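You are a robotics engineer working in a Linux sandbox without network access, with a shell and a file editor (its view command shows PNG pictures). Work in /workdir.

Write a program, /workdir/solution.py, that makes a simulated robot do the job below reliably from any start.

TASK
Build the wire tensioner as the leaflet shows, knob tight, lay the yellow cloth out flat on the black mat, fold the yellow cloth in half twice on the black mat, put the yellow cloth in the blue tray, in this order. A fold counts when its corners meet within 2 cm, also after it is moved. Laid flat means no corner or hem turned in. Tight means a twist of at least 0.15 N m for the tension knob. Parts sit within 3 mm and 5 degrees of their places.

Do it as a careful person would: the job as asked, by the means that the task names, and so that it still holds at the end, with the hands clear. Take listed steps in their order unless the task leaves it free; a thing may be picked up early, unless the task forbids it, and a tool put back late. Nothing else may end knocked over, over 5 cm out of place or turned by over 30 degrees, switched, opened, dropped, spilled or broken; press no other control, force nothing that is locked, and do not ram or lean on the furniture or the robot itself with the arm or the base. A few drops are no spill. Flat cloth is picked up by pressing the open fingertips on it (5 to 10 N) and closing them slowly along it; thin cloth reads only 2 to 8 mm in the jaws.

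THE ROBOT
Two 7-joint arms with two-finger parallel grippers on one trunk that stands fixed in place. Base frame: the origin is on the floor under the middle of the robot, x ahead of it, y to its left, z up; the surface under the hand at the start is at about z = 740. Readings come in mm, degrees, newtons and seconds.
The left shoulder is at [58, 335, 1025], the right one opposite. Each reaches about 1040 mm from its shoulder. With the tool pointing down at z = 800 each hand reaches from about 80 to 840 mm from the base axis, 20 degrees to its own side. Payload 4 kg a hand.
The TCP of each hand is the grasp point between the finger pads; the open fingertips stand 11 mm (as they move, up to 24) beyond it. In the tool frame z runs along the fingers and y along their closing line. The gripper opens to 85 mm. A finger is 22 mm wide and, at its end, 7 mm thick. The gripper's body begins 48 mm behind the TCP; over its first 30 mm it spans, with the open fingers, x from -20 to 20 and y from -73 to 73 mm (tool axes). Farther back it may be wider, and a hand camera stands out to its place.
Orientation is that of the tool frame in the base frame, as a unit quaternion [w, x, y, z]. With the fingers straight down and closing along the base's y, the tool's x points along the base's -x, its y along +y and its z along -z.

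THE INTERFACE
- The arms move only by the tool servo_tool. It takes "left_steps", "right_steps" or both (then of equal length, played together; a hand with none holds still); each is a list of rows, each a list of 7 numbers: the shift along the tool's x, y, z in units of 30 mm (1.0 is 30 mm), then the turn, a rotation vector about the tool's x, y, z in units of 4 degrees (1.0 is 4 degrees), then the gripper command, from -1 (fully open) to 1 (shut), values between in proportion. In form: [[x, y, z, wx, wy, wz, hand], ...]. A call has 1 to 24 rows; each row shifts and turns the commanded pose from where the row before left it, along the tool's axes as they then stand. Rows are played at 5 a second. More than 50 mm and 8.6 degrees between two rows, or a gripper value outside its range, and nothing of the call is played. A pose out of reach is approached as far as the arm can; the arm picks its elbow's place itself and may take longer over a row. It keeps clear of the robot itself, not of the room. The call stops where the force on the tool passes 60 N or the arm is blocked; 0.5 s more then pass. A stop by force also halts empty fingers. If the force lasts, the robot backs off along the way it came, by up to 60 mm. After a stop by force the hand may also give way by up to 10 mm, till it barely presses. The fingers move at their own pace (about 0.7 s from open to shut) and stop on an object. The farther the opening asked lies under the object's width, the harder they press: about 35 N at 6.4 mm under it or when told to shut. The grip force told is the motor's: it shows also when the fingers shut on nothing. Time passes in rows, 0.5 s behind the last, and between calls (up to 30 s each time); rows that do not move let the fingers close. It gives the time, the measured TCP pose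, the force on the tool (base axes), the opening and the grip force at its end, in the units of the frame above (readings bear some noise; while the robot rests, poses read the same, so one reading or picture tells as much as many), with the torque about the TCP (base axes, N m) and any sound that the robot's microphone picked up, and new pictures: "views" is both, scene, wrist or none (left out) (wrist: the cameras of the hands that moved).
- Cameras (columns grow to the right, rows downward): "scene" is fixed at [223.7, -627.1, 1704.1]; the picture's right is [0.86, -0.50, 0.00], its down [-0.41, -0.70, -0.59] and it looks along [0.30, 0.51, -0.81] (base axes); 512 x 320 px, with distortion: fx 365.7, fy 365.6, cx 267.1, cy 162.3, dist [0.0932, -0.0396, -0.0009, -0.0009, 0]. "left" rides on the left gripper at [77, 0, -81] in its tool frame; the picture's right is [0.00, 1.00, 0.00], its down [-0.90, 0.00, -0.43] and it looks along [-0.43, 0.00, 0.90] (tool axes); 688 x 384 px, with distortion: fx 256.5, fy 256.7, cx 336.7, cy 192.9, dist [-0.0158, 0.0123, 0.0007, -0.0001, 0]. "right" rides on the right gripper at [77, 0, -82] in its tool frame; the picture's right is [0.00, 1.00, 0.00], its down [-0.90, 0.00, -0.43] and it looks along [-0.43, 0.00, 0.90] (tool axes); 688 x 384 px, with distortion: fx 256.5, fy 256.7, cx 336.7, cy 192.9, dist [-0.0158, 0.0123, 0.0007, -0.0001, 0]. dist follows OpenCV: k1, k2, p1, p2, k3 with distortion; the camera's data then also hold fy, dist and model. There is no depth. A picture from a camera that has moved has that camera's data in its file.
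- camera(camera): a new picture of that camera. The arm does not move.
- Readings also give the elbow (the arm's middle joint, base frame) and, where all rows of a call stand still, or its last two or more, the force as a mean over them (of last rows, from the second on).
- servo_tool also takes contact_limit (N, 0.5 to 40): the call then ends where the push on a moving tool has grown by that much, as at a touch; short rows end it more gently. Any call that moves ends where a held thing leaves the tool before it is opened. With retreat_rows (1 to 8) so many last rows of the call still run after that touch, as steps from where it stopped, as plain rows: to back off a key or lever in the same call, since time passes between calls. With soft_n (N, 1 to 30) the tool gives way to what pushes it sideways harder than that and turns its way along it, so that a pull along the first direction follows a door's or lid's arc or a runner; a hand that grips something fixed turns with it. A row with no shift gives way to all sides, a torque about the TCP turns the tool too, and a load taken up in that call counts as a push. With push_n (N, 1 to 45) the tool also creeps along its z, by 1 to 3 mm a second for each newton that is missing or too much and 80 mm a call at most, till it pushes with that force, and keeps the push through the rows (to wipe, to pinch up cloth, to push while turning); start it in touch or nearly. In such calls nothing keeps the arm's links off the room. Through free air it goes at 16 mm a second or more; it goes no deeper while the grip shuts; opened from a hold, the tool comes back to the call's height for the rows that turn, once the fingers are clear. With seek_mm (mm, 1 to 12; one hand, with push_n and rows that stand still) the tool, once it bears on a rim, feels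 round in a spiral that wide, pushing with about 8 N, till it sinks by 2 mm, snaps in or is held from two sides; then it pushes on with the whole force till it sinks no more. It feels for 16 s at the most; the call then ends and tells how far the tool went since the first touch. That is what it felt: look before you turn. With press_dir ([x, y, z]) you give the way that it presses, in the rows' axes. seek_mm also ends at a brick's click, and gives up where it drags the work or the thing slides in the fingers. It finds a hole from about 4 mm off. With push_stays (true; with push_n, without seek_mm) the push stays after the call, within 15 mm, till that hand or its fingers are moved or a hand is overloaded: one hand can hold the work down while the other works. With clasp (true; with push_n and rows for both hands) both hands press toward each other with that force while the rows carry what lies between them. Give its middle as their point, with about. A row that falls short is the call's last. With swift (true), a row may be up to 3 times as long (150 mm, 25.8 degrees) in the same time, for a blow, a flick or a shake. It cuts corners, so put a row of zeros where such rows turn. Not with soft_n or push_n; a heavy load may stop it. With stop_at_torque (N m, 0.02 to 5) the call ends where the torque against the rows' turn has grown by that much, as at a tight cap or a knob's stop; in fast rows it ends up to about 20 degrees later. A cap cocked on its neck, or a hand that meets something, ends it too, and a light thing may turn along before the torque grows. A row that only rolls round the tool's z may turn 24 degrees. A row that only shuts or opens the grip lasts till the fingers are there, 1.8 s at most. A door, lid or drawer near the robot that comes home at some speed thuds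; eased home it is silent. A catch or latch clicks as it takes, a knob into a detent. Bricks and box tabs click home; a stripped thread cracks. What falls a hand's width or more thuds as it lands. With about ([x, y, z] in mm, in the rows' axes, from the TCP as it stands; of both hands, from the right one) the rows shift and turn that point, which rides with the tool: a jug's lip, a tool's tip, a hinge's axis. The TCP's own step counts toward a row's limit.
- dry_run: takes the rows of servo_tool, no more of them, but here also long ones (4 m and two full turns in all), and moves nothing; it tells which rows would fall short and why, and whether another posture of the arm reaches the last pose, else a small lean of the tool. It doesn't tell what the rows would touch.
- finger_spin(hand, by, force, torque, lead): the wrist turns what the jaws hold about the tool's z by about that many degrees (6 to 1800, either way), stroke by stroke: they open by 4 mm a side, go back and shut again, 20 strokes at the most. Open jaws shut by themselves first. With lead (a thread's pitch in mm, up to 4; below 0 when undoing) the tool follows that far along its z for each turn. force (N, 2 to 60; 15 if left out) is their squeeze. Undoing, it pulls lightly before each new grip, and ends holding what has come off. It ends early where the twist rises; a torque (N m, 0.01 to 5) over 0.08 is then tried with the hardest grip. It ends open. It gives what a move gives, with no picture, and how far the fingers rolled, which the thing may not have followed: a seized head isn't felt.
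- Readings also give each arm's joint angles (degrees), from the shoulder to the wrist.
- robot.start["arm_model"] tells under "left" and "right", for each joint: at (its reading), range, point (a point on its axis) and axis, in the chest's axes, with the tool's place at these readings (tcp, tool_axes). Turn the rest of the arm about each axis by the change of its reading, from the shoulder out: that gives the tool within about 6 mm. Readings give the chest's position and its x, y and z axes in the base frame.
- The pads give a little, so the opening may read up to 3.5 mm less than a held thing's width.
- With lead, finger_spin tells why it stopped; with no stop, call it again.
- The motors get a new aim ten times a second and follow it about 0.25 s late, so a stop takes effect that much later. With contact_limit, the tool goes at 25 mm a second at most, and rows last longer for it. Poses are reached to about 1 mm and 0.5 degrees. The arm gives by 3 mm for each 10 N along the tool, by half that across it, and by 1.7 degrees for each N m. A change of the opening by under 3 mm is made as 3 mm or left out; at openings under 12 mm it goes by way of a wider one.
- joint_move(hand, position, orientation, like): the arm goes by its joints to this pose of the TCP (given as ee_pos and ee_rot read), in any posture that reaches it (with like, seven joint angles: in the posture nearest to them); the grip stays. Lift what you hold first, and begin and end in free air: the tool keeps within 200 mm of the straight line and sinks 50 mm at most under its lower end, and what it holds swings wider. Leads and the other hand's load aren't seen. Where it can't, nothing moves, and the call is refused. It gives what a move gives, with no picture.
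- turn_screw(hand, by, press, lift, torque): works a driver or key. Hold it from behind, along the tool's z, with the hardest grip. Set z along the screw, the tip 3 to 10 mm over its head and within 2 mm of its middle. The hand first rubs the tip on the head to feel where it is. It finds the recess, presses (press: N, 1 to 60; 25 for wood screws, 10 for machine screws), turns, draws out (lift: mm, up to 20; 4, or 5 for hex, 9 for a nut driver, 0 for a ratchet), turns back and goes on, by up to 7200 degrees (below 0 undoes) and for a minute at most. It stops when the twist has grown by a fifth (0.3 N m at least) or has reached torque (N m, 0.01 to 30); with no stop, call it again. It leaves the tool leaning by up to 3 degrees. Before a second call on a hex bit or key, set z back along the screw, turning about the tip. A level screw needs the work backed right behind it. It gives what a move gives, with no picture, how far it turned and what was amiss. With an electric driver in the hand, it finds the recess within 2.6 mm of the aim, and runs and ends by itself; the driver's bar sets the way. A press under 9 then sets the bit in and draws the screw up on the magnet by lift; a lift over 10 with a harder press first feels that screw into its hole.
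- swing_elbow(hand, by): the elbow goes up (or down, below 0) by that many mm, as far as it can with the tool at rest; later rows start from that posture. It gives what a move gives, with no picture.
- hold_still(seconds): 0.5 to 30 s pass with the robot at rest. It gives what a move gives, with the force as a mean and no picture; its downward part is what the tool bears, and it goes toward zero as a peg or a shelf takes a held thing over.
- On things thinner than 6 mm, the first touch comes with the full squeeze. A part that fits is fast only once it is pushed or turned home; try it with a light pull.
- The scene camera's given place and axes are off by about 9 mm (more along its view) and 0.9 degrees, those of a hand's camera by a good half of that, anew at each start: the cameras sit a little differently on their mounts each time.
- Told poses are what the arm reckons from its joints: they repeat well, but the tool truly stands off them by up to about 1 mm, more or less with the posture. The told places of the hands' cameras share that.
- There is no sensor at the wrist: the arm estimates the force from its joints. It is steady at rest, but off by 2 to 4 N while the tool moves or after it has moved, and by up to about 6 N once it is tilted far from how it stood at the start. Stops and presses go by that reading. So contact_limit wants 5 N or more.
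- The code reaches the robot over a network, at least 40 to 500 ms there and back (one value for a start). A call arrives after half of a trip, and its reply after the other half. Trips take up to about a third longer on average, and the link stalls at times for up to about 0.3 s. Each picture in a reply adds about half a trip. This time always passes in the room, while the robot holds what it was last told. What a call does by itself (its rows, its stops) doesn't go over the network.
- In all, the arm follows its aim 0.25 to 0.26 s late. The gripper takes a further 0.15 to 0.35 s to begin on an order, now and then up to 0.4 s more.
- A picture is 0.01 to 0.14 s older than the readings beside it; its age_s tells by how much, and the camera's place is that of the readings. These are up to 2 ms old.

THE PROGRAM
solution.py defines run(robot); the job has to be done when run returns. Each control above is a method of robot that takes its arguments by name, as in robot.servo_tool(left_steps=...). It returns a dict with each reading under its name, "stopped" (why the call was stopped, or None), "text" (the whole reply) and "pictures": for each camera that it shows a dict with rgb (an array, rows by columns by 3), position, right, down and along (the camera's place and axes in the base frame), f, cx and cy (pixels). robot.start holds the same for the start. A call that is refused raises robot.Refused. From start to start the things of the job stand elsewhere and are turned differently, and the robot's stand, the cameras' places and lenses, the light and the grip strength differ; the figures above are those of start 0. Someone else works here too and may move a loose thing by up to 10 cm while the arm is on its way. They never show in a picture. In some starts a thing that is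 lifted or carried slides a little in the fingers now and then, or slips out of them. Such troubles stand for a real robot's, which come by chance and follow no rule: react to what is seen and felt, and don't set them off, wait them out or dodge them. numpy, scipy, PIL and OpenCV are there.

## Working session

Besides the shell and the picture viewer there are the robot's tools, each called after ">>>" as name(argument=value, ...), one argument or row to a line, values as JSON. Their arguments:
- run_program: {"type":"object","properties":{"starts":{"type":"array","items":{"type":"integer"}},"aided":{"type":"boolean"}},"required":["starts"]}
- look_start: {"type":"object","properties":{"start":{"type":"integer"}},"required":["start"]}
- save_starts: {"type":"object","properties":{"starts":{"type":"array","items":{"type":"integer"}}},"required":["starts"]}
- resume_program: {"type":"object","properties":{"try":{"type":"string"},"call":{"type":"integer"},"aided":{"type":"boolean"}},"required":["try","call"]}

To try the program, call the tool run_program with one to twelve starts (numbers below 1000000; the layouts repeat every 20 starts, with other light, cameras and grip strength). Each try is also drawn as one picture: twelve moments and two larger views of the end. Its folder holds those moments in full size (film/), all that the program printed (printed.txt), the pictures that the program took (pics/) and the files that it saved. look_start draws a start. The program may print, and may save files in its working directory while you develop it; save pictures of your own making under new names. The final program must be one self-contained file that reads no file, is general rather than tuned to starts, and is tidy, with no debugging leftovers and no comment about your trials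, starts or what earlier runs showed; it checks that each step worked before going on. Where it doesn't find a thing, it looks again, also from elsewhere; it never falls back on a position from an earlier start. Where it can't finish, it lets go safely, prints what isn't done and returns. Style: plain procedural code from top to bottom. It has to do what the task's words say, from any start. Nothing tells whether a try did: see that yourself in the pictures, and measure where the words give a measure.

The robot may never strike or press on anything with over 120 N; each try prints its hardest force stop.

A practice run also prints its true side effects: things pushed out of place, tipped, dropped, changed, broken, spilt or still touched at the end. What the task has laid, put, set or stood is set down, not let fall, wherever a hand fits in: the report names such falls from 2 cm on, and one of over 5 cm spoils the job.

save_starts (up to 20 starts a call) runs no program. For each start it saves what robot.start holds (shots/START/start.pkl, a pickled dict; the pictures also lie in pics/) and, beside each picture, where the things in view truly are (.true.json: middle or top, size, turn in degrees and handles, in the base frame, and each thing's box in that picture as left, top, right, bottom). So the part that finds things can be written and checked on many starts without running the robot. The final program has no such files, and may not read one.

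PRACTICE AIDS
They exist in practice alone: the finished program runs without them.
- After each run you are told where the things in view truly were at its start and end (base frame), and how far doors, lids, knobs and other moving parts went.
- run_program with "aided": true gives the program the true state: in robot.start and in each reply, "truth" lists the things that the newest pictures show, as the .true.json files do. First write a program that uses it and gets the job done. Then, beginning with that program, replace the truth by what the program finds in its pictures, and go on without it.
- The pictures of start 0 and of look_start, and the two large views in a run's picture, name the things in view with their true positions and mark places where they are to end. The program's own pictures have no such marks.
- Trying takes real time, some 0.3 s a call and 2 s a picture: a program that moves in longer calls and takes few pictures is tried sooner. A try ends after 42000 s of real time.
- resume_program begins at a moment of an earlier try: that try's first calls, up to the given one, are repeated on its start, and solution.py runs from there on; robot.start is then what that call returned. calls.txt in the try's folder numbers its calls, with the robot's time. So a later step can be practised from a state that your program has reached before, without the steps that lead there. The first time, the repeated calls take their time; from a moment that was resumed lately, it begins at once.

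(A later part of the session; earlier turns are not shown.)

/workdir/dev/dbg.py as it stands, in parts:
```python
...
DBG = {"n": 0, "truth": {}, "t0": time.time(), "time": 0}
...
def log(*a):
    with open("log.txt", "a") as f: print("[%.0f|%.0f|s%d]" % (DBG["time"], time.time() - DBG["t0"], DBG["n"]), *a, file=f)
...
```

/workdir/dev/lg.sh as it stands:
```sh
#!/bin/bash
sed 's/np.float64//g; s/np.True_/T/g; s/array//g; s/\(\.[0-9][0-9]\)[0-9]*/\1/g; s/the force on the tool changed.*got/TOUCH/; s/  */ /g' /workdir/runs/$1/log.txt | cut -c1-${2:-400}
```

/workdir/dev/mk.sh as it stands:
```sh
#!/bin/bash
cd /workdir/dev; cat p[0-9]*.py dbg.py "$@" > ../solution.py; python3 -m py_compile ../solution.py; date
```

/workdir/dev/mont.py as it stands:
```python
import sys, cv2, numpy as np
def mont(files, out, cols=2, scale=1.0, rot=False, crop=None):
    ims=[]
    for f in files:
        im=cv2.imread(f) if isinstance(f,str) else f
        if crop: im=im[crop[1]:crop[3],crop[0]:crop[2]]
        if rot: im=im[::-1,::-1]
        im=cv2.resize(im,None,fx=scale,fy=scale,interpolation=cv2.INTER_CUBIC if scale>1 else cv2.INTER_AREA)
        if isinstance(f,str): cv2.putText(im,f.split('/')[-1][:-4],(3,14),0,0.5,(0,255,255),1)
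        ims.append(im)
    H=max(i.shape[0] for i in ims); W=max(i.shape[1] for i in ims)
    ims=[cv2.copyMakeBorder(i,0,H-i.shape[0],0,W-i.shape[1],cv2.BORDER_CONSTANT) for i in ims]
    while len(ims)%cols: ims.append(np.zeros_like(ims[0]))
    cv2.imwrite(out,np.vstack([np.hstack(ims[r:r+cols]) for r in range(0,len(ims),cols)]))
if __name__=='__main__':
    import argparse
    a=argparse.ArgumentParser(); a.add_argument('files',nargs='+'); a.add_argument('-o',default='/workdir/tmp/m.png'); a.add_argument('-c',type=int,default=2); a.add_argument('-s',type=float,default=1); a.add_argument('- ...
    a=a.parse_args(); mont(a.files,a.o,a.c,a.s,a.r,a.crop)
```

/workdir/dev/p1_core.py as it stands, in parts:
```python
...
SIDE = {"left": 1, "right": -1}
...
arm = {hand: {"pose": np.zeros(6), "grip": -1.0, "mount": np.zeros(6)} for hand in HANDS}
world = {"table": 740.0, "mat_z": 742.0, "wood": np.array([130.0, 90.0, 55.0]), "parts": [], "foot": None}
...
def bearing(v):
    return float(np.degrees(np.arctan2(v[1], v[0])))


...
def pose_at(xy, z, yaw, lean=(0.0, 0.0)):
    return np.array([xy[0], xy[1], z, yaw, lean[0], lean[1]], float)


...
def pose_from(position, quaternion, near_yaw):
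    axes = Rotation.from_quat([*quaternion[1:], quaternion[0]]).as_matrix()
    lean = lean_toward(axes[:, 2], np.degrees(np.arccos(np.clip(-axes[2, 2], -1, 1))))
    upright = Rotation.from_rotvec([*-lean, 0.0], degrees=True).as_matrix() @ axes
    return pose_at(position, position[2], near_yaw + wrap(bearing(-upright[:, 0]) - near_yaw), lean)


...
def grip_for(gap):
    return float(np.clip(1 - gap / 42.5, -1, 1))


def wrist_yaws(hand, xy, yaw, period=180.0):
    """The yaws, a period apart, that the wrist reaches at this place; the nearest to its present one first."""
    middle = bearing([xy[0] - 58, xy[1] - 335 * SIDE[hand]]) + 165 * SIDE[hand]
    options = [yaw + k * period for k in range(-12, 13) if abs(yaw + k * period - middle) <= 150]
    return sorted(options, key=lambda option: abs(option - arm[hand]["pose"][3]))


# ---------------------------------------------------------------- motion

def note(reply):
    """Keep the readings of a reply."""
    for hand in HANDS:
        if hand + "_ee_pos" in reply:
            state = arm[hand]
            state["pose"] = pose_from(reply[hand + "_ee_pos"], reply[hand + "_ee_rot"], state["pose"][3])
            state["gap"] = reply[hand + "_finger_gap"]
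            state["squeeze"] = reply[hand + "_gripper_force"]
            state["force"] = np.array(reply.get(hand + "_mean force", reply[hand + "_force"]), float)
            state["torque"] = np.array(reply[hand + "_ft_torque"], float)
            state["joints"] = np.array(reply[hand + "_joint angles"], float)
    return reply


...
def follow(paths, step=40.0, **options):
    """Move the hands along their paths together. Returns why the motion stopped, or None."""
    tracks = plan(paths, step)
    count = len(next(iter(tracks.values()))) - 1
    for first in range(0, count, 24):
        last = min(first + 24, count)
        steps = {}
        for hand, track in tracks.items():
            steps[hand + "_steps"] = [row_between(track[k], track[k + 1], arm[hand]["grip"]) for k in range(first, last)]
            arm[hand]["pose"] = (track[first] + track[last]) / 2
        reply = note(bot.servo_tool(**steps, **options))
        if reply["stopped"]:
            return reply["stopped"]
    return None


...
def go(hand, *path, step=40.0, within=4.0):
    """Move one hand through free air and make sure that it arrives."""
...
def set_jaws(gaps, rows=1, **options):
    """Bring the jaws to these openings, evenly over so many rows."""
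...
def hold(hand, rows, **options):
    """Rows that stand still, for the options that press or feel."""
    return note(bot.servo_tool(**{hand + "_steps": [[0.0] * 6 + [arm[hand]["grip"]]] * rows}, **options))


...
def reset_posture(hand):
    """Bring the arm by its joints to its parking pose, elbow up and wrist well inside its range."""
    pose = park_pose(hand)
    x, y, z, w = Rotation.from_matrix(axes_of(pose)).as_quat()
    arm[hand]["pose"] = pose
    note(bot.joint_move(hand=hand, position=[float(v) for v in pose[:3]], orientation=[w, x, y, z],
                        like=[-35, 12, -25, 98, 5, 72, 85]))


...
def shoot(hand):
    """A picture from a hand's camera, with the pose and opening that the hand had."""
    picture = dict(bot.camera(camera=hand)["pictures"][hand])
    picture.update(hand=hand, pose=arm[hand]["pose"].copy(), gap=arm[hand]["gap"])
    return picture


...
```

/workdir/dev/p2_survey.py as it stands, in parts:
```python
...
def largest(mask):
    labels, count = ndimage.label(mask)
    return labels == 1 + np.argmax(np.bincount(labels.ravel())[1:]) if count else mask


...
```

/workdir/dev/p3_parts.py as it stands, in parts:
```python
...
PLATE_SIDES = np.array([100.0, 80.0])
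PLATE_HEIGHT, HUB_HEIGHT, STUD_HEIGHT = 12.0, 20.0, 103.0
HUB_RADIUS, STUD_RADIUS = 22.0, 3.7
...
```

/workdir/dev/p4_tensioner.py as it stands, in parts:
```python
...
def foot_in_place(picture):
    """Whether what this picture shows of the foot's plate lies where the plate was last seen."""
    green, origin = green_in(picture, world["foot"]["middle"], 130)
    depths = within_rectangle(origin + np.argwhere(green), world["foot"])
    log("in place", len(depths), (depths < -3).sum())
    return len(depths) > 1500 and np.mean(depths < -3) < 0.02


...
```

```bash
cd /workdir/dev; tail -12 ../runs/009_start2/calls.txt | cut -c1-330; python3 mont.py ../runs/009_start2/s05[012]*.png ../runs/009_start7/s022*.png ../runs/009_start5/s05[89]*.png -c 2 -s 1
```

```text
171 255.0 s servo_tool
172 255.3 s camera
173 258.1 s servo_tool
174 258.4 s camera
175 260.6 s servo_tool
176 260.9 s camera
177 262.9 s servo_tool
178 265.0 s servo_tool
179 265.9 s servo_tool
180 267.3 s servo_tool
181 269.3 s servo_tool
182 269.6 s camera
```

View /workdir/tmp/m.png

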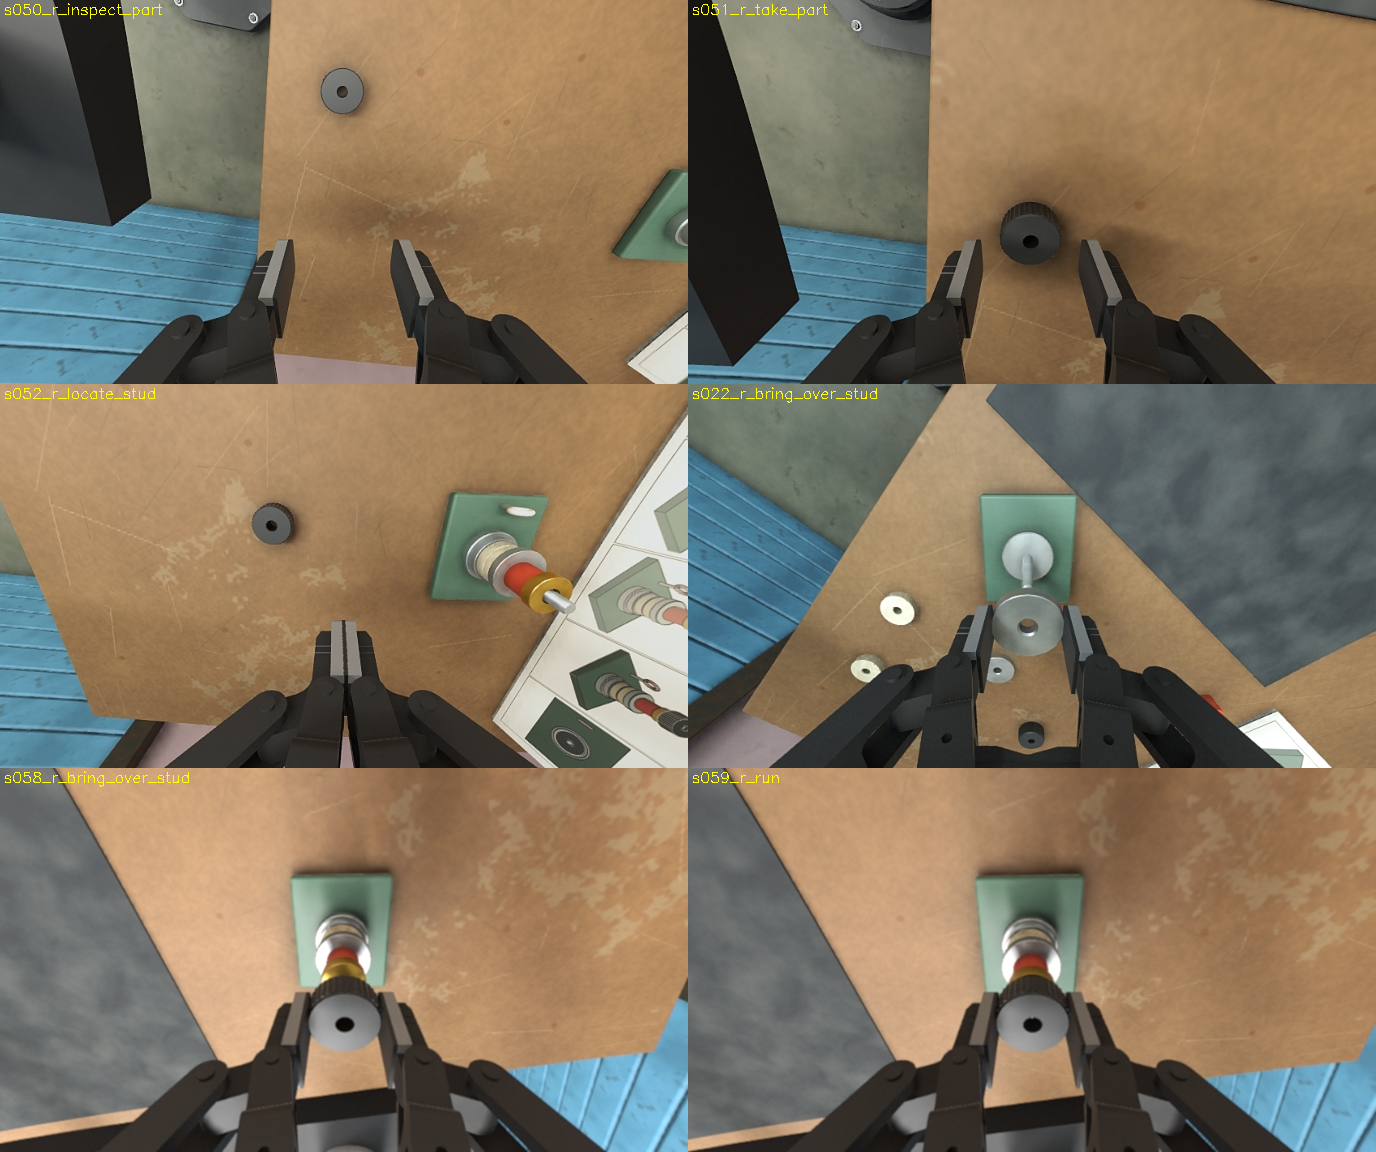

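```bash
cd /workdir/dev; tail -14 ../runs/009_start5/calls.txt | cut -c1-200
cat > e8.py <<'E'
def run(robot):
    global bot
    bot=robot; note(robot.start)
    H='right'
    def st(tag):
        shoot(H)
        k=DBG['truth']['tension knob'][0]; f=DBG['truth']['tensioner foot'][0]
        log(tag,'pose',arm[H]['pose'],'F',arm[H]['force'],'T',arm[H]['torque'].round(3).tolist(),'gap',arm[H]['gap'],'knob',k['centre'],k['yaw'],'foot',f['centre'],f['yaw'],'j7',arm[H]['joints'][6])
    arm[H]['grip']=grip_for(arm[H]['gap'])
    st('start')
    for stroke in range(7):
        p=arm[H]['pose'].copy()
        lo,hi=wrist_yaws(H,p,0,1)and(min(wrist_yaws(H,p,0,1)),max(wrist_yaws(H,p,0,1)))
        p[3]=hi-20
        go(H,p); set_jaws({H:0}); st('gripped')
        for k in range(8):
            r=note(bot.servo_tool(right_steps=[[0,0,0,0,0,1.5,1.0]]*4,push_n=20,push_stays=True,stop_at_torque=0.4))
            log(r['stopped'], r.get('sound'), r['text'][:200] if stroke==0 and k==0 else '')
            st('turn')
            if r['stopped']: break
        hold(H,3,push_n=1)
        set_jaws({H:44}); st('open')
        if r['stopped']: break
E
./mk.sh e8.py
```

```text
195 255.6 s servo_tool
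196 255.7 s camera
197 258.4 s servo_tool
198 258.5 s camera
199 324.3 s finger_spin
200 324.5 s camera
201 387.6 s finger_spin
202 387.8 s camera
203 443.8 s finger_spin
204 443.9 s camera
205 456.3 s finger_spin
206 456.4 s camera
207 457.9 s servo_tool
208 458.0 s camera
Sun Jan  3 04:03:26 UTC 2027
```

>>> resume_program(
  try="009_start5",
  call=201,
  aided=true,
)

```text
start 5: the program crashed; ended at 388 s after 1 calls; force stops 0; side effects: none; picture: runs/010_start5/film.png
truly, at the start (base frame, mm): tensioner foot middle [416.0, -389.0, 791.0], turned -11.0 degrees; pressure disc middle [308.0, -316.0, 744.0], turned -61.0 degrees; felt pad middle [314.0, -499.0, 745.0], turned 151.0 degrees; felt pad middle [328.0, -237.0, 745.0], turned 141.0 degrees; pressure disc middle [483.0, -291.0, 744.0], turned 178.0 degrees; buffer sleeve middle [630.0, -233.0, 751.0], turned -5.0 degrees; thrust collar middle [573.0, -306.0, 744.0], turned -107.0 degrees; tension knob middle [632.0, -436.0, 748.0], turned 125.0 degrees; yellow cloth middle [627.0, 359.0, 760.0], its own corners [[671.0, 427.0, 781.0], [558.0, 443.0, 745.0], [556.0, 290.0, 776.0], [673.0, 278.0, 745.0]], 24% lying open; black mat top [445.0, 0.0, 742.0], turned -90.0 degrees; tray top [366.0, 401.0, 744.0], turned -83.0 degrees; tensioner leaflet middle [794.0, -417.0, 873.0], turned -87.0 degrees
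truly, at the end (base frame, mm): tensioner foot middle [414.0, -389.0, 791.0], turned -13.0 degrees; pressure disc middle [414.0, -390.0, 766.0], turned -135.0 degrees; felt pad middle [414.0, -389.0, 775.0], turned 86.0 degrees; felt pad middle [414.0, -389.0, 785.0], turned 60.0 degrees; pressure disc middle [414.0, -390.0, 794.0], turned 106.0 degrees; buffer sleeve middle [414.0, -389.0, 809.0], turned -83.0 degrees; thrust collar middle [415.0, -389.0, 824.0], turned -179.0 degrees; tension knob middle [414.0, -389.0, 839.0], turned -160.0 degrees; yellow cloth middle [627.0, 359.0, 760.0], its own corners [[671.0, 427.0, 781.0], [558.0, 443.0, 745.0], [556.0, 290.0, 776.0], [673.0, 278.0, 745.0]], 24% lying open; black mat top [445.0, 0.0, 742.0], turned -90.0 degrees; tray top [366.0, 401.0, 744.0], turned -83.0 degrees; blue tray middle [366.0, 401.0, 752.0], turned -83.0 degrees; tensioner leaflet middle [794.0, -417.0, 873.0], turned -87.0 degrees; white tub middle [626.0, 360.0, 760.0], turned -91.0 degrees
Traceback (most recent call last):
  File "solution.py", line 923, in run
    lo,hi=wrist_yaws(H,p,0,1)and(min(wrist_yaws(H,p,0,1)),max(wrist_yaws(H,p,0,1)))
    ^^^^^
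ValueError: not enough values to unpack (expected 2, got 0)
```

```bash
cd /workdir/dev; python3 - <<'E'
s=open('p1_core.py').read()
a=s.index('def wrist_yaws'); b=s.index('# ---------------------------------------------------------------- motion')
s=s[:a]+'''def middle_yaw(hand, xy):
    """The yaw in the middle of the wrist's range at this place."""
    return bearing([xy[0] - 58, xy[1] - 335 * SIDE[hand]]) + 165 * SIDE[hand]


def wrist_yaws(hand, xy, yaw, period=180.0):
    """The yaws, a period apart, that the wrist reaches at this place; the nearest to its present one first."""
    middle = middle_yaw(hand, xy)
    options = np.arange(middle - 150 + (yaw - middle + 150) % period, middle + 150, period)
    return sorted(options, key=lambda option: abs(option - arm[hand]["pose"][3]))


'''+s[b:]
open('p1_core.py','w').write(s)
s=open('e8.py').read()
s=s.replace("        lo,hi=wrist_yaws(H,p,0,1)and(min(wrist_yaws(H,p,0,1)),max(wrist_yaws(H,p,0,1)))\n        p[3]=hi-20\n","        p[3]=middle_yaw(H,p)+120\n")
open('e8.py','w').write(s)
E
./mk.sh e8.py; ./lg.sh 010_start5
```

```text
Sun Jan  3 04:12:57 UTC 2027
[388|511|s1] start pose [ 415.1 -389.1 856.2 -51.3 -1. -0. ] F [-1.1 -1.2 -0.3] T [0.15, 0.04, -0.04] gap 48.4 knob [414.0, -389.0, 839.0] -160.0 foot [414.0, -389.0, 791.0] -13.0 j7 -173.2
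```

>>> resume_program(
  try="009_start5",
  call=201,
  aided=true,
)

```text
start 5: the program ran to its end; ended at 503 s after 156 calls; force stops 0; side effects: none; picture: runs/011_start5/film.png
truly, at the start (base frame, mm): tensioner foot middle [416.0, -389.0, 791.0], turned -11.0 degrees; pressure disc middle [308.0, -316.0, 744.0], turned -61.0 degrees; felt pad middle [314.0, -499.0, 745.0], turned 151.0 degrees; felt pad middle [328.0, -237.0, 745.0], turned 141.0 degrees; pressure disc middle [483.0, -291.0, 744.0], turned 178.0 degrees; buffer sleeve middle [630.0, -233.0, 751.0], turned -5.0 degrees; thrust collar middle [573.0, -306.0, 744.0], turned -107.0 degrees; tension knob middle [632.0, -436.0, 748.0], turned 125.0 degrees; yellow cloth middle [627.0, 359.0, 760.0], its own corners [[671.0, 427.0, 781.0], [558.0, 443.0, 745.0], [556.0, 290.0, 776.0], [673.0, 278.0, 745.0]], 24% lying open; black mat top [445.0, 0.0, 742.0], turned -90.0 degrees; tray top [366.0, 401.0, 744.0], turned -83.0 degrees; tensioner leaflet middle [794.0, -417.0, 873.0], turned -87.0 degrees
truly, at the end (base frame, mm): tensioner foot middle [370.0, -414.0, 791.0], turned -8.0 degrees; pressure disc middle [371.0, -415.0, 766.0], turned -130.0 degrees; felt pad middle [371.0, -414.0, 775.0], turned 90.0 degrees; felt pad middle [371.0, -414.0, 785.0], turned 65.0 degrees; pressure disc middle [371.0, -415.0, 794.0], turned 110.0 degrees; buffer sleeve middle [370.0, -414.0, 809.0], turned -79.0 degrees; thrust collar middle [371.0, -414.0, 824.0], turned -174.0 degrees; tension knob middle [370.0, -414.0, 838.0], turned -66.0 degrees; yellow cloth middle [627.0, 359.0, 760.0], its own corners [[671.0, 427.0, 781.0], [558.0, 443.0, 745.0],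 [556.0, 290.0, 776.0], [673.0, 278.0, 745.0]], 24% lying open; tray top [366.0, 401.0, 744.0], turned -83.0 degrees; blue tray middle [366.0, 401.0, 752.0], turned -83.0 degrees; white tub middle [626.0, 360.0, 760.0], turned -91.0 degrees; tensioner leaflet middle [794.0, -417.0, 873.0], turned -87.0 degrees
```

```bash
cd /workdir/dev; ./lg.sh 011_start5 260 | grep -v "None None"
```

```text
[388|119|s1] start pose [ 415.1 -389.1 856.2 -51.3 -1. -0. ] F [-1.1 -1.2 -0.3] T [0.15, 0.04, -0.04] gap 48.4 knob [414.0, -389.0, 839.0] -160.0 foot [414.0, -389.0, 791.0] -13.0 j7 -173.2
[390|124|s2] gripped pose [ 414.7 -389.4 856.3 -53.3 -1.1 0.2] F [-2.4 -1.2 -0.1] T [0.27, -0.05, -0.1] gap 32.5 knob [414.0, -389.0, 839.0] -160.0 foot [414.0, -389.0, 791.0] -13.0 j7 -174.2
left_ee_pos: [378.9, 430.7, 1060.2]
left_ee_rot: [-0.00, 0.70, -0.70, 0.00]
left_force: [0.8, -2.2, -1.1]
left_ft_torque: [0.34, 0.06, -0.03]
left_finger_gap: 85.2
left_gripper_force
[392|130|s3] turn pose [ 414.6 -389.6 856.1 -77.7 -0.6 -0.1] F [-7.2 -2.8 17.2] T [0.33, 0.09, 0.02] gap 32.5 knob [414.0, -389.0, 838.0] 176.0 foot [414.0, -389.0, 791.0] -13.0 j7 -176.7
[393|136|s4] turn pose [ 413.5 -396.6 855.4 -86.6 -2.1 -0.2] F [ -6.4 -14. 17.2] T [0.13, 0.1, -0.11] gap 32.5 knob [413.0, -395.0, 840.0] 165.0 foot [413.0, -397.0, 793.0] -6.0 j7 -176.4
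[394|142|s5] turn pose [ 413.5 -396.5 855.4 -86.6 -1.7 -0.1] F [ -1.6 -13.4 19.8] T [0.05, 0.38, -0.04] gap 32.5 knob [413.0, -395.0, 840.0] 165.0 foot [413.0, -397.0, 793.0] -6.0 j7 -175.1
[395|148|s6] turn pose [ 413.5 -396.7 855.3 -87.2 -1.5 -0.3] F [ 0.2 -12.5 18.8] T [-0.02, 0.25, -0.07] gap 32.5 knob [413.0, -395.0, 840.0] 165.0 foot [413.0, -397.0, 793.0] -6.0 j7 -175.6
[396|153|s7] turn pose [ 413.4 -397.2 855.2 -87.2 -1.3 -0.4] F [ 1.8 -10.6 18.6] T [-0.17, 0.17, -0.07] gap 32.5 knob [413.0, -396.0, 840.0] 165.0 foot [413.0, -397.0, 793.0] -6.0 j7 -175.3
[398|158|s8] turn pose [ 413.2 -397.1 855.2 -87.6 -1.4 -0.5] F [ 5.8 -10.9 18.6] T [0.02, 0.15, -0.02] gap 32.5 knob [413.0, -396.0, 840.0] 164.0 foot [413.0, -397.0, 793.0] -6.0 j7 -175.6
[399|162|s9] turn pose [ 413. -398.2 854.6 -87.6 -1.4 -0.7] F [ 6.9 -11.5 18. ] T [0.22, -0.03, -0.17] gap 32.5 knob [413.0, -397.0, 839.0] 164.0 foot [413.0, -398.0, 792.0] -6.0 j7 -175.4
[400|167|s10] turn pose [ 412.7 -399. 854.1 -88. -1.4 -0.8] F [ 9.9 -11.9 17.4] T [0.06, 0.12, -0.11] gap 32.5 knob [413.0, -398.0, 839.0] 164.0 foot [413.0, -398.0, 792.0] -6.0 j7 -175.5
[403|177|s11] open pose [ 409.6 -396.3 853.8 -88.1 -1.3 -0.7] F [-0.2 -0.9 -2.8] T [0.27, 0.09, -0.08] gap 44.3 knob [410.0, -395.0, 838.0] 164.0 foot [410.0, -395.0, 791.0] -7.0 j7 -175.4
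[406|182|s12] gripped pose [ 408.5 -393.6 851.6 -54.9 -0.5 -0.1] F [-0.1 0.3 -1.2] T [0.1, -0.15, -0.03] gap 32.9 knob [410.0, -395.0, 838.0] 164.0 foot [410.0, -395.0, 791.0] -7.0 j7 -147.6
[407|189|s13] turn pose [ 409.1 -393.1 851.4 -79. -0.5 -0. ] F [-1.1 1.1 19.7] T [0.25, 0.19, -0.12] gap 32.9 knob [410.0, -395.0, 838.0] 140.0 foot [410.0, -395.0, 791.0] -7.0 j7 -171.1
[409|195|s14] turn pose [ 409.3 -393.1 851.2 -88.1 -1. -0.5] F [ 5.1 2.3 20.1] T [-0.11, -0.05, -0.05] gap 32.5 knob [410.0, -395.0, 838.0] 130.0 foot [410.0, -395.0, 791.0] -7.0 j7 -176.5
[410|201|s15] turn pose [ 409.3 -393.1 851.1 -88.1 -0.9 -0.6] F [ 4.3 2. 19.3] T [-0.03, -0.04, -0.08] gap 32.5 knob [410.0, -395.0, 838.0] 130.0 foot [410.0, -395.0, 791.0] -7.0 j7 -175.5
[411|207|s16] turn pose [ 409.2 -393.2 851.1 -88.4 -0.7 -0.7] F [ 8.5 4.6 16.4] T [0.05, -0.22, -0.06] gap 32.5 knob [410.0, -395.0, 838.0] 130.0 foot [410.0, -395.0, 791.0] -7.0 j7 -175.5
[412|212|s17] turn pose [ 409.1 -393.3 851.1 -88.5 -0.7 -0.7] F [10.1 6.3 18.7] T [0.01, -0.12, -0.07] gap 32.5 knob [409.0, -395.0, 838.0] 129.0 foot [409.0, -395.0, 791.0] -7.0 j7 -175.6
[413|218|s18] turn pose [ 408.8 -393.4 851.2 -88.9 -0.7 -0.9] F [14.6 4.9 17.5] T [0.27, -0.16, 0.03] gap 32.5 knob [409.0, -396.0, 838.0] 129.0 foot [409.0, -396.0, 792.0] -7.0 j7 -175.7
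[414|222|s19] turn pose [ 408.7 -393.5 851.2 -88.9 -0.6 -1.1] F [16. 6.4 19.6] T [0.33, -0.23, 0.04] gap 32.5 knob [409.0, -396.0, 838.0] 129.0 foot [409.0, -396.0, 792.0] -7.0 j7 -175.5
[415|227|s20] turn pose [ 408.5 -393.6 851.2 -89.2 -0.6 -1.1] F [15.4 6.3 20.5] T [0.36, -0.28, 0.04] gap 32.5 knob [409.0, -396.0, 838.0] 128.0 foot [409.0, -396.0, 792.0] -7.0 j7 -175.8
[418|240|s21] open pose [ 402.7 -396.6 851. -90.1 -0.8 -0.8] F [ 1. -1.1 -1.3] T [0.46, 0.1, -0.12] gap 44.3 knob [403.0, -398.0, 838.0] 128.0 foot [403.0, -398.0, 791.0] -6.0 j7 -175.6
[422|246|s22] gripped pose [ 402. -397.4 850.7 -55.3 -0.6 -0.1] F [-0.1 -0.4 -1.3] T [0.11, -0.15, 0.04] gap 32.9 knob [403.0, -398.0, 838.0] 127.0 foot [403.0, -398.0, 791.0] -6.0 j7 -146.4
[423|253|s23] turn pose [ 402.4 -397.2 850.5 -79.2 -0.7 -0.3] F [ 1.6 1.2 19. ] T [0.1, -0.06, 0.03] gap 32.9 knob [403.0, -398.0, 838.0] 103.0 foot [403.0, -398.0, 791.0] -6.0 j7 -169.5
[425|259|s24] turn pose [ 402.6 -397.1 850.3 -89.8 -0.8 -0.5] F [ 4.5 3.6 18.9] T [0.09, 0.05, -0.01] gap 32.5 knob [403.0, -399.0, 838.0] 92.0 foot [403.0, -399.0, 791.0] -6.0 j7 -176.3
[426|264|s25] turn pose [ 402.5 -397.1 850.2 -89.9 -0.6 -0.5] F [ 7.3 3.6 18. ] T [0.09, 0.04, -0.01] gap 32.5 knob [403.0, -399.0, 838.0] 92.0 foot [403.0, -399.0, 791.0] -6.0 j7 -175.1
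[427|269|s26] turn pose [ 402.5 -397.2 850.2 -90.5 -0.7 -0.6] F [ 9. 5.5 19.7] T [0.02, 0.01, 0.01] gap 32.5 knob [403.0, -399.0, 838.0] 92.0 foot [403.0, -399.0, 791.0] -6.0 j7 -175.7
[428|274|s27] turn pose [ 402.4 -397.2 850.2 -90.4 -0.7 -0.7] F [13.3 4.9 19.2] T [0.05, 0.03, -0.01] gap 32.5 knob [403.0, -399.0, 838.0] 92.0 foot [403.0, -399.0, 791.0] -6.0 j7 -175.5
[429|279|s28] turn pose [ 402.2 -397.4 850.2 -90.8 -0.7 -0.7] F [15.9 5.7 19.4] T [0.15, 0.09, 0.02] gap 32.5 knob [403.0, -399.0, 838.0] 91.0 foot [403.0, -399.0, 791.0] -6.0 j7 -175.8
[430|284|s29] turn pose [ 402.1 -397.7 850.3 -91.1 -0.7 -0.9] F [16.3 6.3 18.9] T [0.04, 0.07, 0.0] gap 32.5 knob [402.0, -399.0, 838.0] 91.0 foot [402.0, -399.0, 792.0] -6.0 j7 -176.0
[431|290|s30] turn pose [ 401.1 -397.4 850.5 -91.1 -0.6 -1.2] F [16.5 7.7 18.2] T [0.28, -0.16, -0.01] gap 32.5 knob [401.0, -399.0, 838.0] 91.0 foot [402.0, -399.0, 792.0] -6.0 j7 -175.6
[434|302|s31] open pose [ 396.3 -399.6 850.1 -91.9 -0.7 -0.8] F [ 0.8 -0.7 -0.7] T [0.27, 0.18, -0.07] gap 44.3 knob [396.0, -401.0, 838.0] 90.0 foot [396.0, -401.0, 791.0] -5.0 j7 -175.5
[438|309|s32] gripped pose [ 395.9 -400.5 848.7 -55.9 -0.4 -0.2] F [ 1.6 -0.3 -2.6] T [0.32, -0.21, -0.02] gap 32.5 knob [396.0, -401.0, 838.0] 89.0 foot [396.0, -401.0, 791.0] -5.0 j7 -145.4
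[440|317|s33] turn pose [ 396.2 -400.4 848.6 -79.7 -0.5 -0.2] F [ 0.8 5.5 19. ] T [0.16, 0.06, -0.2] gap 32.5 knob [396.0, -401.0, 838.0] 65.0 foot [396.0, -401.0, 791.0] -5.0 j7 -168.3
[442|326|s34] turn pose [ 396.2 -400.5 848.5 -91.9 -0.6 -0.4] F [ 2.9 5.1 19.1] T [0.22, 0.08, -0.08] gap 32.5 knob [396.0, -401.0, 838.0] 53.0 foot [396.0, -401.0, 791.0] -5.0 j7 -176.8
[443|332|s35] turn pose [ 396.2 -400.5 848.5 -91.9 -0.4 -0.4] F [ 6.7 3.9 18.3] T [0.39, 0.04, -0.07] gap 32.5 knob [396.0, -401.0, 838.0] 53.0 foot [396.0, -401.0, 791.0] -5.0 j7 -175.4
[444|337|s36] turn pose [ 396.1 -400.6 848.5 -92.6 -0.5 -0.5] F [ 9.3 5.5 18.2] T [0.48, 0.04, -0.14] gap 32.5 knob [396.0, -401.0, 838.0] 52.0 foot [396.0, -401.0, 791.0] -5.0 j7 -175.8
[445|343|s37] turn pose [ 396. -400.7 848.4 -92.6 -0.4 -0.7] F [10.6 7. 20. ] T [0.45, -0.02, -0.13] gap 32.5 knob [396.0, -401.0, 838.0] 52.0 foot [396.0, -401.0, 791.0] -5.0 j7 -175.7
[446|347|s38] turn pose [ 395.4 -400.8 848.6 -93. -0.5 -1. ] F [13.7 6.8 18.9] T [0.24, -0.02, -0.03] gap 32.5 knob [396.0, -401.0, 838.0] 52.0 foot [396.0, -401.0, 792.0] -5.0 j7 -175.7
[447|352|s39] turn pose [ 395.3 -400.9 848.6 -93.4 -0.4 -1. ] F [14.6 7.3 19. ] T [0.46, -0.21, 0.0] gap 32.5 knob [395.0, -401.0, 838.0] 51.0 foot [396.0, -401.0, 792.0] -5.0 j7 -176.0
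[448|358|s40] turn pose [ 394.5 -401. 848.8 -93.3 -0.4 -1.3] F [15.6 8. 19.5] T [0.39, -0.19, -0.12] gap 32.5 knob [395.0, -402.0, 839.0] 51.0 foot [395.0, -402.0, 792.0] -5.0 j7 -175.6
[451|369|s41] open pose [ 389. -404.4 848.1 -93.9 -0.6 -0.5] F [ 0.4 0.1 -1.1] T [0.07, 0.04, 0.0] gap 44.0 knob [389.0, -405.0, 838.0] 51.0 foot [389.0, -405.0, 791.0] -7.0 j7 -175.3
[455|375|s42] gripped pose [ 388.3 -404.7 847.1 -57.1 -0.6 -0.3] F [ 1.1 0.7 -1.2] T [0.37, -0.35, -0.22] gap 31.9 knob [388.0, -405.0, 838.0] 51.0 foot [388.0, -405.0, 791.0] -6.0 j7 -144.5
[457|384|s43] turn pose [ 388.5 -404.6 847. -80.8 -0.6 -0.2] F [-2.1 3.6 19.4] T [0.03, 0.24, -0.01] gap 31.9 knob [388.0, -405.0, 838.0] 27.0 foot [388.0, -405.0, 791.0] -6.0 j7 -167.4
[459|391|s44] turn pose [ 388.6 -404.7 846.9 -93.8 -0.7 -0.3] F [ 2.3 3. 18.8] T [0.45, 0.23, -0.01] gap 31.9 knob [388.0, -405.0, 838.0] 14.0 foot [388.0, -405.0, 791.0] -6.0 j7 -176.7
[460|396|s45] turn pose [ 388.5 -404.7 846.8 -94. -0.6 -0.4] F [ 5.9 2.3 17.8] T [0.37, 0.26, 0.0] gap 31.9 knob [388.0, -405.0, 838.0] 14.0 foot [388.0, -405.0, 791.0] -6.0 j7 -175.3
[461|401|s46] turn pose [ 388.4 -404.7 846.8 -94.5 -0.7 -0.6] F [ 6.7 4.4 19.8] T [0.24, 0.1, -0.04] gap 31.9 knob [388.0, -405.0, 838.0] 13.0 foot [388.0, -405.0, 791.0] -6.0 j7 -175.6
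[462|405|s47] turn pose [ 388.3 -404.8 846.8 -94.5 -0.7 -0.8] F [ 8.7 5.8 19.5] T [0.21, 0.08, -0.03] gap 31.9 knob [388.0, -405.0, 838.0] 13.0 foot [388.0, -405.0, 791.0] -7.0 j7 -175.5
[463|410|s48] turn pose [ 388.2 -404.9 846.8 -94.8 -0.7 -0.8] F [10.4 7.3 18.7] T [0.2, 0.05, 0.04] gap 31.9 knob [388.0, -406.0, 838.0] 13.0 foot [388.0, -406.0, 791.0] -6.0 j7 -175.7
[464|414|s49] turn pose [ 388. -405. 846.8 -95.1 -0.6 -0.9] F [13.9 6.1 18.1] T [0.4, -0.03, 0.0] gap 31.9 knob [388.0, -406.0, 838.0] 13.0 foot [388.0, -406.0, 792.0] -7.0 j7 -175.9
[465|419|s50] turn pose [ 387.8 -405.2 846.8 -95.2 -0.6 -0.9] F [13.7 6.3 20.4] T [0.38, -0.02, -0.04] gap 31.9 knob [388.0, -406.0, 838.0] 13.0 foot [388.0, -406.0, 791.0] -7.0 j7 -175.9
[468|429|s51] open pose [ 382.7 -407.4 846.6 -95.8 -0.4 -0.7] F [ 0.4 -1.3 -1.3] T [0.19, 0.13, -0.1] gap 44.0 knob [383.0, -408.0, 838.0] 12.0 foot [383.0, -408.0, 791.0] -5.0 j7 -175.4
[473|437|s52] gripped pose [ 382.3 -407.6 847. -57.6 -0.7 -0.5] F [-1.2 -1.9 -2.4] T [0.3, -0.06, -0.07] gap 32.5 knob [383.0, -408.0, 838.0] 12.0 foot [383.0, -408.0, 791.0] -5.0 j7 -143.7
[474|446|s53] turn pose [ 382.5 -407.5 846.8 -81.4 -0.9 -0.5] F [-3.8 0.4 20.2] T [0.22, 0.21, -0.07] gap 32.5 knob [383.0, -408.0, 838.0] -11.0 foot [383.0, -408.0, 791.0] -5.0 j7 -166.7
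[476|454|s54] turn pose [ 382.7 -407.5 846.7 -96.2 -0.8 -0.4] F [-4.5 2.9 20.9] T [-0.1, 0.05, -0.06] gap 32.5 knob [383.0, -408.0, 838.0] -26.0 foot [383.0, -408.0, 791.0] -5.0 j7 -176.9
[477|460|s55] turn pose [ 382.6 -407.5 846.6 -96.2 -0.8 -0.5] F [-1.7 3.1 17.5] T [-0.07, -0.01, -0.07] gap 32.5 knob [383.0, -408.0, 838.0] -26.0 foot [383.0, -408.0, 791.0] -5.0 j7 -175.6
[478|466|s56] turn pose [ 382.6 -407.5 846.6 -96.3 -0.7 -0.6] F [ 2. 2.5 19.6] T [0.07, -0.06, -0.07] gap 32.5 knob [383.0, -408.0, 838.0] -26.0 foot [383.0, -408.0, 791.0] -5.0 j7 -175.8
[479|472|s57] turn pose [ 382.5 -407.6 846.6 -96.3 -0.7 -0.8] F [ 6.2 5.3 18.7] T [0.01, -0.04, -0.08] gap 32.5 knob [383.0, -408.0, 838.0] -26.0 foot [383.0, -408.0, 791.0] -5.0 j7 -175.8
[480|479|s58] turn pose [ 382.4 -407.7 846.5 -96.9 -0.6 -0.9] F [ 9. 7. 19.1] T [0.01, -0.06, -0.04] gap 32.5 knob [382.0, -408.0, 838.0] -27.0 foot [383.0, -408.0, 791.0] -5.0 j7 -176.1
[481|485|s59] turn pose [ 381.6 -407.7 846.7 -96.9 -0.6 -1.2] F [10.5 5.9 19.2] T [0.13, 0.06, -0.02] gap 32.5 knob [382.0, -408.0, 838.0] -27.0 foot [382.0, -408.0, 792.0] -5.0 j7 -175.8
[482|491|s60] turn pose [ 381.2 -408. 846.8 -97.4 -0.3 -1.4] F [12.1 5.3 18.2] T [0.32, -0.05, 0.03] gap 32.5 knob [381.0, -408.0, 838.0] -27.0 foot [382.0, -408.0, 792.0] -5.0 j7 -175.9
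[486|505|s61] open pose [ 377.1 -409.8 846.6 -97.9 -0.3 -0.7] F [ 0.7 -0.7 0.6] T [0.23, 0.22, -0.01] gap 44.3 knob [377.0, -411.0, 838.0] -28.0 foot [377.0, -411.0, 791.0] -5.0 j7 -175.6
[489|512|s62] gripped pose [ 377. -410.4 845.7 -58.3 -0.6 -0.6] F [ 4. 1.6 -2.1] T [0.04, 0.22, -0.01] gap 32.9 knob [377.0, -411.0, 838.0] -27.0 foot [377.0, -411.0, 791.0] -5.0 j7 -142.9
[491|522|s63] turn pose [ 377.1 -410.5 844.9 -82. -0.9 -0.6] F [ 0.3 4.1 20.1] T [0.02, 0.18, -0.12] gap 32.5 knob [377.0, -411.0, 838.0] -48.0 foot [377.0, -411.0, 791.0] -5.0 j7 -165.7
[492|530|s64] turn pose [ 377.3 -411.4 844.7 -98. -0.8 -0.7] F [ 5. 0.2 17.1] T [0.26, 0.11, 0.11] gap 32.5 knob [377.0, -411.0, 838.0] -64.0 foot [378.0, -411.0, 791.0] -6.0 j7 -176.9
[494|535|s65] turn pose [ 377.2 -411.4 844.7 -98. -0.8 -0.8] F [ 5. 0.9 19. ] T [0.16, 0.04, 0.13] gap 32.5 knob [377.0, -411.0, 838.0] -64.0 foot [377.0, -411.0, 791.0] -6.0 j7 -175.8
[495|541|s66] turn pose [ 377.2 -411.5 844.7 -98.6 -0.7 -0.8] F [ 6.9 2.5 18.6] T [0.04, -0.09, -0.09] gap 32.5 knob [377.0, -411.0, 838.0] -65.0 foot [377.0, -411.0, 791.0] -6.0 j7 -176.3
[496|548|s67] turn pose [ 377. -411.6 844.6 -98.6 -0.6 -1. ] F [10.9 4.8 19.9] T [0.17, 0.07, -0.11] gap 32.5 knob [377.0, -411.0, 838.0] -65.0 foot [377.0, -411.0, 791.0] -6.0 j7 -176.0
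[497|554|s68] turn pose [ 376.6 -411.5 844.9 -98.9 -0.7 -1.2] F [11.8 4.6 18.6] T [0.21, 0.02, -0.02] gap 32.5 knob [377.0, -412.0, 838.0] -65.0 foot [377.0, -412.0, 792.0] -6.0 j7 -176.2
[498|561|s69] turn pose [ 376.2 -411.6 845. -98.9 -0.6 -1.3] F [14.4 4.3 19.9] T [0.19, 0.1, -0.07] gap 32.5 knob [377.0, -412.0, 838.0] -65.0 foot [377.0, -412.0, 792.0] -6.0 j7 -176.0
[499|566|s70] turn pose [ 375.7 -411.9 844.9 -99.3 -0.5 -1.5] F [16. 5.6 19.7] T [0.32, 0.06, 0.04] gap 32.5 knob [376.0, -412.0, 838.0] -65.0 foot [376.0, -412.0, 792.0] -6.0 j7 -176.0
[502|577|s71] open pose [ 370.2 -414.5 844.4 -99.8 -0.6 -0.9] F [-1.5 0.1 -1.6] T [0.12, -0.12, 0.01] gap 44.3 knob [370.0, -414.0, 838.0] -66.0 foot [370.0, -414.0, 791.0] -8.0 j7 -175.6
```

```bash
cd /workdir/dev; python3 - <<'E'
s=open('p1_core.py').read()
s=s.replace('''            state = arm[hand]
            state["pose"] = pose_from(reply[hand + "_ee_pos"], reply[hand + "_ee_rot"], state["pose"][3])
''','''            state, position = arm[hand], reply[hand + "_ee_pos"]
            state["joints"] = np.array(reply[hand + "_joint angles"], float)
            wound = middle_yaw(hand, position) - SIDE[hand] * state["joints"][6]
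            state["pose"] = pose_from(position, reply[hand + "_ee_rot"], wound)
''').replace('''            state["torque"] = np.array(reply[hand + "_ft_torque"], float)
            state["joints"] = np.array(reply[hand + "_joint angles"], float)
''','''            state["torque"] = np.array(reply[hand + "_ft_torque"], float)
''').replace('''            arm[hand]["pose"] = (track[first] + track[last]) / 2
''','').replace('''    arm[hand]["pose"] = pose
    note(bot.joint_move''','''    note(bot.joint_move''')
open('p1_core.py','w').write(s)
s=open('p3_parts.py').read()
s=s.replace("12.0, 20.0, 103.0","12.0, 22.0, 103.0")
open('p3_parts.py','w').write(s)
s=open('p4_tensioner.py').read()
s=s.replace('np.argwhere(green), world["foot"])','np.argwhere(largest(green)), world["foot"])').replace("np.mean(depths < -3) < 0.02","np.mean(depths < -4) < 0.02")
open('p4_tensioner.py','w').write(s)
E
cat > e8.py <<'E'
def run(robot):
    global bot
    bot=robot; note(robot.start)
    H='right'
    def st(tag,pic=True):
        if pic: shoot(H)
        k=DBG['truth']['tension knob'][0]; f=DBG['truth']['tensioner foot'][0]
        log(tag,arm[H]['pose'],'F',arm[H]['force'],'Tz',arm[H]['torque'][2],'gap',arm[H]['gap'],*(['knob',k['centre'][2],k['yaw'],'foot',f['centre'][:2],f['yaw']] if pic else []),'j7',arm[H]['joints'][6])
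    arm[H]['grip']=grip_for(arm[H]['gap'])
    st('start')
    p0=pose_at((414,-389),855,0)
    stops=0; limit=0.25
    for stroke in range(6):
        p=p0.copy(); p[3]=middle_yaw(H,p)+110
        go(H,p,within=1); set_jaws({H:0}); st('gripped')
        hold(H,5,push_n=22,push_stays=True); st('pushed',False)
        for k in range(14):
            r=note(bot.servo_tool(right_steps=[[0,0,0,0,0,1.0,1.0]]*(12 if stops==0 else 6),push_n=22,push_stays=True,stop_at_torque=limit))
            extra={k:v for k,v in r.items() if not k.startswith(('left','right','chest')) and k not in('text','truth','pictures','time_s')}
            st('turn %s'%extra, stops>0 or bool(r['stopped']))
            if r['stopped']: stops+=1
            if arm[H]['joints'][6]<-90 or stops>5: break
        set_jaws({H:44}); st('open',False)
        if stops>5: break
E
./mk.sh e8.py
```

```text
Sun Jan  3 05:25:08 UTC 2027
```

>>> resume_program(
  try="009_start5",
  call=201,
  aided=true,
)

```text
start 5: the program ran to its end; ended at 464 s after 37 calls; force stops 0; side effects: none; picture: runs/012_start5/film.png
truly, at the start (base frame, mm): tensioner foot middle [416.0, -389.0, 791.0], turned -11.0 degrees; pressure disc middle [308.0, -316.0, 744.0], turned -61.0 degrees; felt pad middle [314.0, -499.0, 745.0], turned 151.0 degrees; felt pad middle [328.0, -237.0, 745.0], turned 141.0 degrees; pressure disc middle [483.0, -291.0, 744.0], turned 178.0 degrees; buffer sleeve middle [630.0, -233.0, 751.0], turned -5.0 degrees; thrust collar middle [573.0, -306.0, 744.0], turned -107.0 degrees; tension knob middle [632.0, -436.0, 748.0], turned 125.0 degrees; yellow cloth middle [627.0, 359.0, 760.0], its own corners [[671.0, 427.0, 781.0], [558.0, 443.0, 745.0], [556.0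, 290.0, 776.0], [673.0, 278.0, 745.0]], 24% lying open; black mat top [445.0, 0.0, 742.0], turned -90.0 degrees; tray top [366.0, 401.0, 744.0], turned -83.0 degrees; tensioner leaflet middle [794.0, -417.0, 873.0], turned -87.0 degrees
truly, at the end (base frame, mm): tensioner foot middle [415.0, -389.0, 791.0], turned -9.0 degrees; pressure disc middle [415.0, -390.0, 766.0], turned -131.0 degrees; felt pad middle [414.0, -389.0, 775.0], turned 89.0 degrees; felt pad middle [414.0, -389.0, 785.0], turned 63.0 degrees; pressure disc middle [415.0, -390.0, 794.0], turned 108.0 degrees; buffer sleeve middle [414.0, -389.0, 809.0], turned -80.0 degrees; thrust collar middle [415.0, -390.0, 824.0], turned -175.0 degrees; tension knob middle [415.0, -389.0, 837.0], turned 21.0 degrees; yellow cloth middle [627.0, 359.0, 760.0], its own corners [[671.0, 427.0, 781.0], [558.0, 443.0, 745.0], [556.0, 290.0, 776.0], [673.0, 278.0, 745.0]], 24% lying open; black mat top [445.0, 0.0, 742.0], turned -90.0 degrees; tray top [366.0, 401.0, 744.0], turned -83.0 degrees; blue tray middle [366.0, 401.0, 752.0], turned -83.0 degrees; tensioner leaflet middle [794.0, -417.0, 873.0], turned -87.0 degrees; white tub middle [626.0, 360.0, 760.0], turned -91.0 degrees
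```

```bash
cd /workdir/dev; ./lg.sh 012_start5 260 | sed "s/{'stopped': None}//"
```

```text
[388|135|s1] start [ 415.1 -389.1 856.2 -411.3 -1. -0. ] F [-1.1 -1.2 -0.3] Tz -0.04 gap 48.4 knob 839.0 -160.0 foot [414.0, -389.0] -13.0 j7 -173.2
[401|147|s2] gripped [ 414.2 -389.3 855.2 -63.9 0.1 0.1] F [-1.3 -1.5 -0.8] Tz 0.02 gap 33.5 knob 839.0 -160.0 foot [414.0, -389.0] -13.0 j7 109.6
[402|153|s2] pushed [ 414.3 -389.3 854.7 -63.9 -0.1 -0.1] F [-5.8 -1.1 18.8] Tz 0.09 gap 33.5 j7 109.3
[406|165|s2] turn  [ 414.4 -389.3 851.1 -111.8 -0. -0.2] F [-6.3 -1.2 19. ] Tz -0.02 gap 33.2 j7 70.7
[409|178|s2] turn  [ 414.9 -389.5 848.2 -159.5 0.2 -0.3] F [-4.2 1.1 21.8] Tz -0.12 gap 32.5 j7 32.7
[414|199|s2] turn  [ 415. -389.9 847.8 -207.5 0. -0.5] F [-4.5 -1.8 24. ] Tz -0.09 gap 32.5 j7 -6.1
[418|215|s2] turn  [ 414.6 -390.1 847.7 -255.7 0.1 -0.4] F [-2.5 -2.8 22.4] Tz 0.06 gap 32.5 j7 -44.5
[421|226|s2] turn  [ 414.1 -390. 847.5 -303.8 0.1 -0.5] F [-5.5 -1.9 22.2] Tz -0.14 gap 32.5 j7 -82.7
[426|250|s2] turn  [ 414.1 -389.6 846.9 -351.5 0.1 -0.3] F [-5.5 0.3 19.9] Tz -0.16 gap 32.5 j7 -120.7
[428|253|s2] open [ 414.1 -389.5 838.4 -351.6 0.1 -0.3] F [-2.8 -0.7 6.1] Tz -0.1 gap 44.0 j7 -119.5
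[437|261|s3] gripped [ 415. -389.1 856.6 -63.6 -0. 0.2] F [ 0.4 -1.2 -2.5] Tz -0.04 gap 32.5 knob 838.0 -99.0 foot [415.0, -389.0] -13.0 j7 110.6
[439|268|s3] pushed [ 415. -389.1 856.6 -63.6 -0.2 0.1] F [-2.9 0.1 18.8] Tz -0.05 gap 32.5 j7 110.5
[442|281|s3] turn  [ 415.2 -389.2 856.1 -111.5 -0.1 -0.1] F [-2. 0.7 21.1] Tz -0.02 gap 32.5 j7 71.5
[445|294|s3] turn  [ 415.1 -389.5 855.6 -159.6 -0.1 -0.1] F [-3.6 -1.2 23.7] Tz 0.02 gap 32.5 j7 32.3
[448|307|s3] turn  [ 415.1 -389.8 855.1 -207.7 -0.1 -0.2] F [-2.1 0. 20.3] Tz -0.1 gap 32.5 j7 -7.0
[452|323|s4] turn {'stopped': 'stopped in row 8 (right hand): the torque grew by the amount asked; the commanded pose is now the measured one', 'stopped in row 8 (right hand)': 'the torque grew by the amount asked; the commanded pose is now the measured one'} 
[454|333|s5] turn  [ 415. -389.9 854.6 -261.5 0.2 -0.1] F [-4.2 -0.1 21.3] Tz -0.02 gap 32.5 knob 837.0 63.0 foot [415.0, -389.0] -13.0 j7 -50.4
[457|347|s6] turn {'stopped': 'stopped in row 6 (right hand): the torque grew by the amount asked; the commanded pose is now the measured one', 'stopped in row 6 (right hand)': 'the torque grew by the amount asked; the commanded pose is now the measured one'} 
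[459|357|s7] turn {'stopped': 'stopped in row 6 (right hand): the torque grew by the amount asked; the commanded pose is now the measured one', 'stopped in row 6 (right hand)': 'the torque grew by the amount asked; the commanded pose is now the measured one'} 
[460|362|s8] turn {'stopped': 'stopped in row 2 (right hand): the torque grew by the amount asked; the commanded pose is now the measured one', 'stopped in row 2 (right hand)': 'the torque grew by the amount asked; the commanded pose is now the measured one'} 
[461|367|s9] turn {'stopped': 'stopped in row 2 (right hand): the torque grew by the amount asked; the commanded pose is now the measured one', 'stopped in row 2 (right hand)': 'the torque grew by the amount asked; the commanded pose is now the measured one'} 
[463|372|s10] turn {'stopped': 'stopped in row 2 (right hand): the torque grew by the amount asked; the commanded pose is now the measured one', 'stopped in row 2 (right hand)': 'the torque grew by the amount asked; the commanded pose is now the measured one'}
[464|375|s10] open [ 414.2 -390.1 854.3 -303.2 0.3 -0.3] F [-0.9 -1.7 -1.3] Tz -0.01 gap 44.3 j7 -83.6
```

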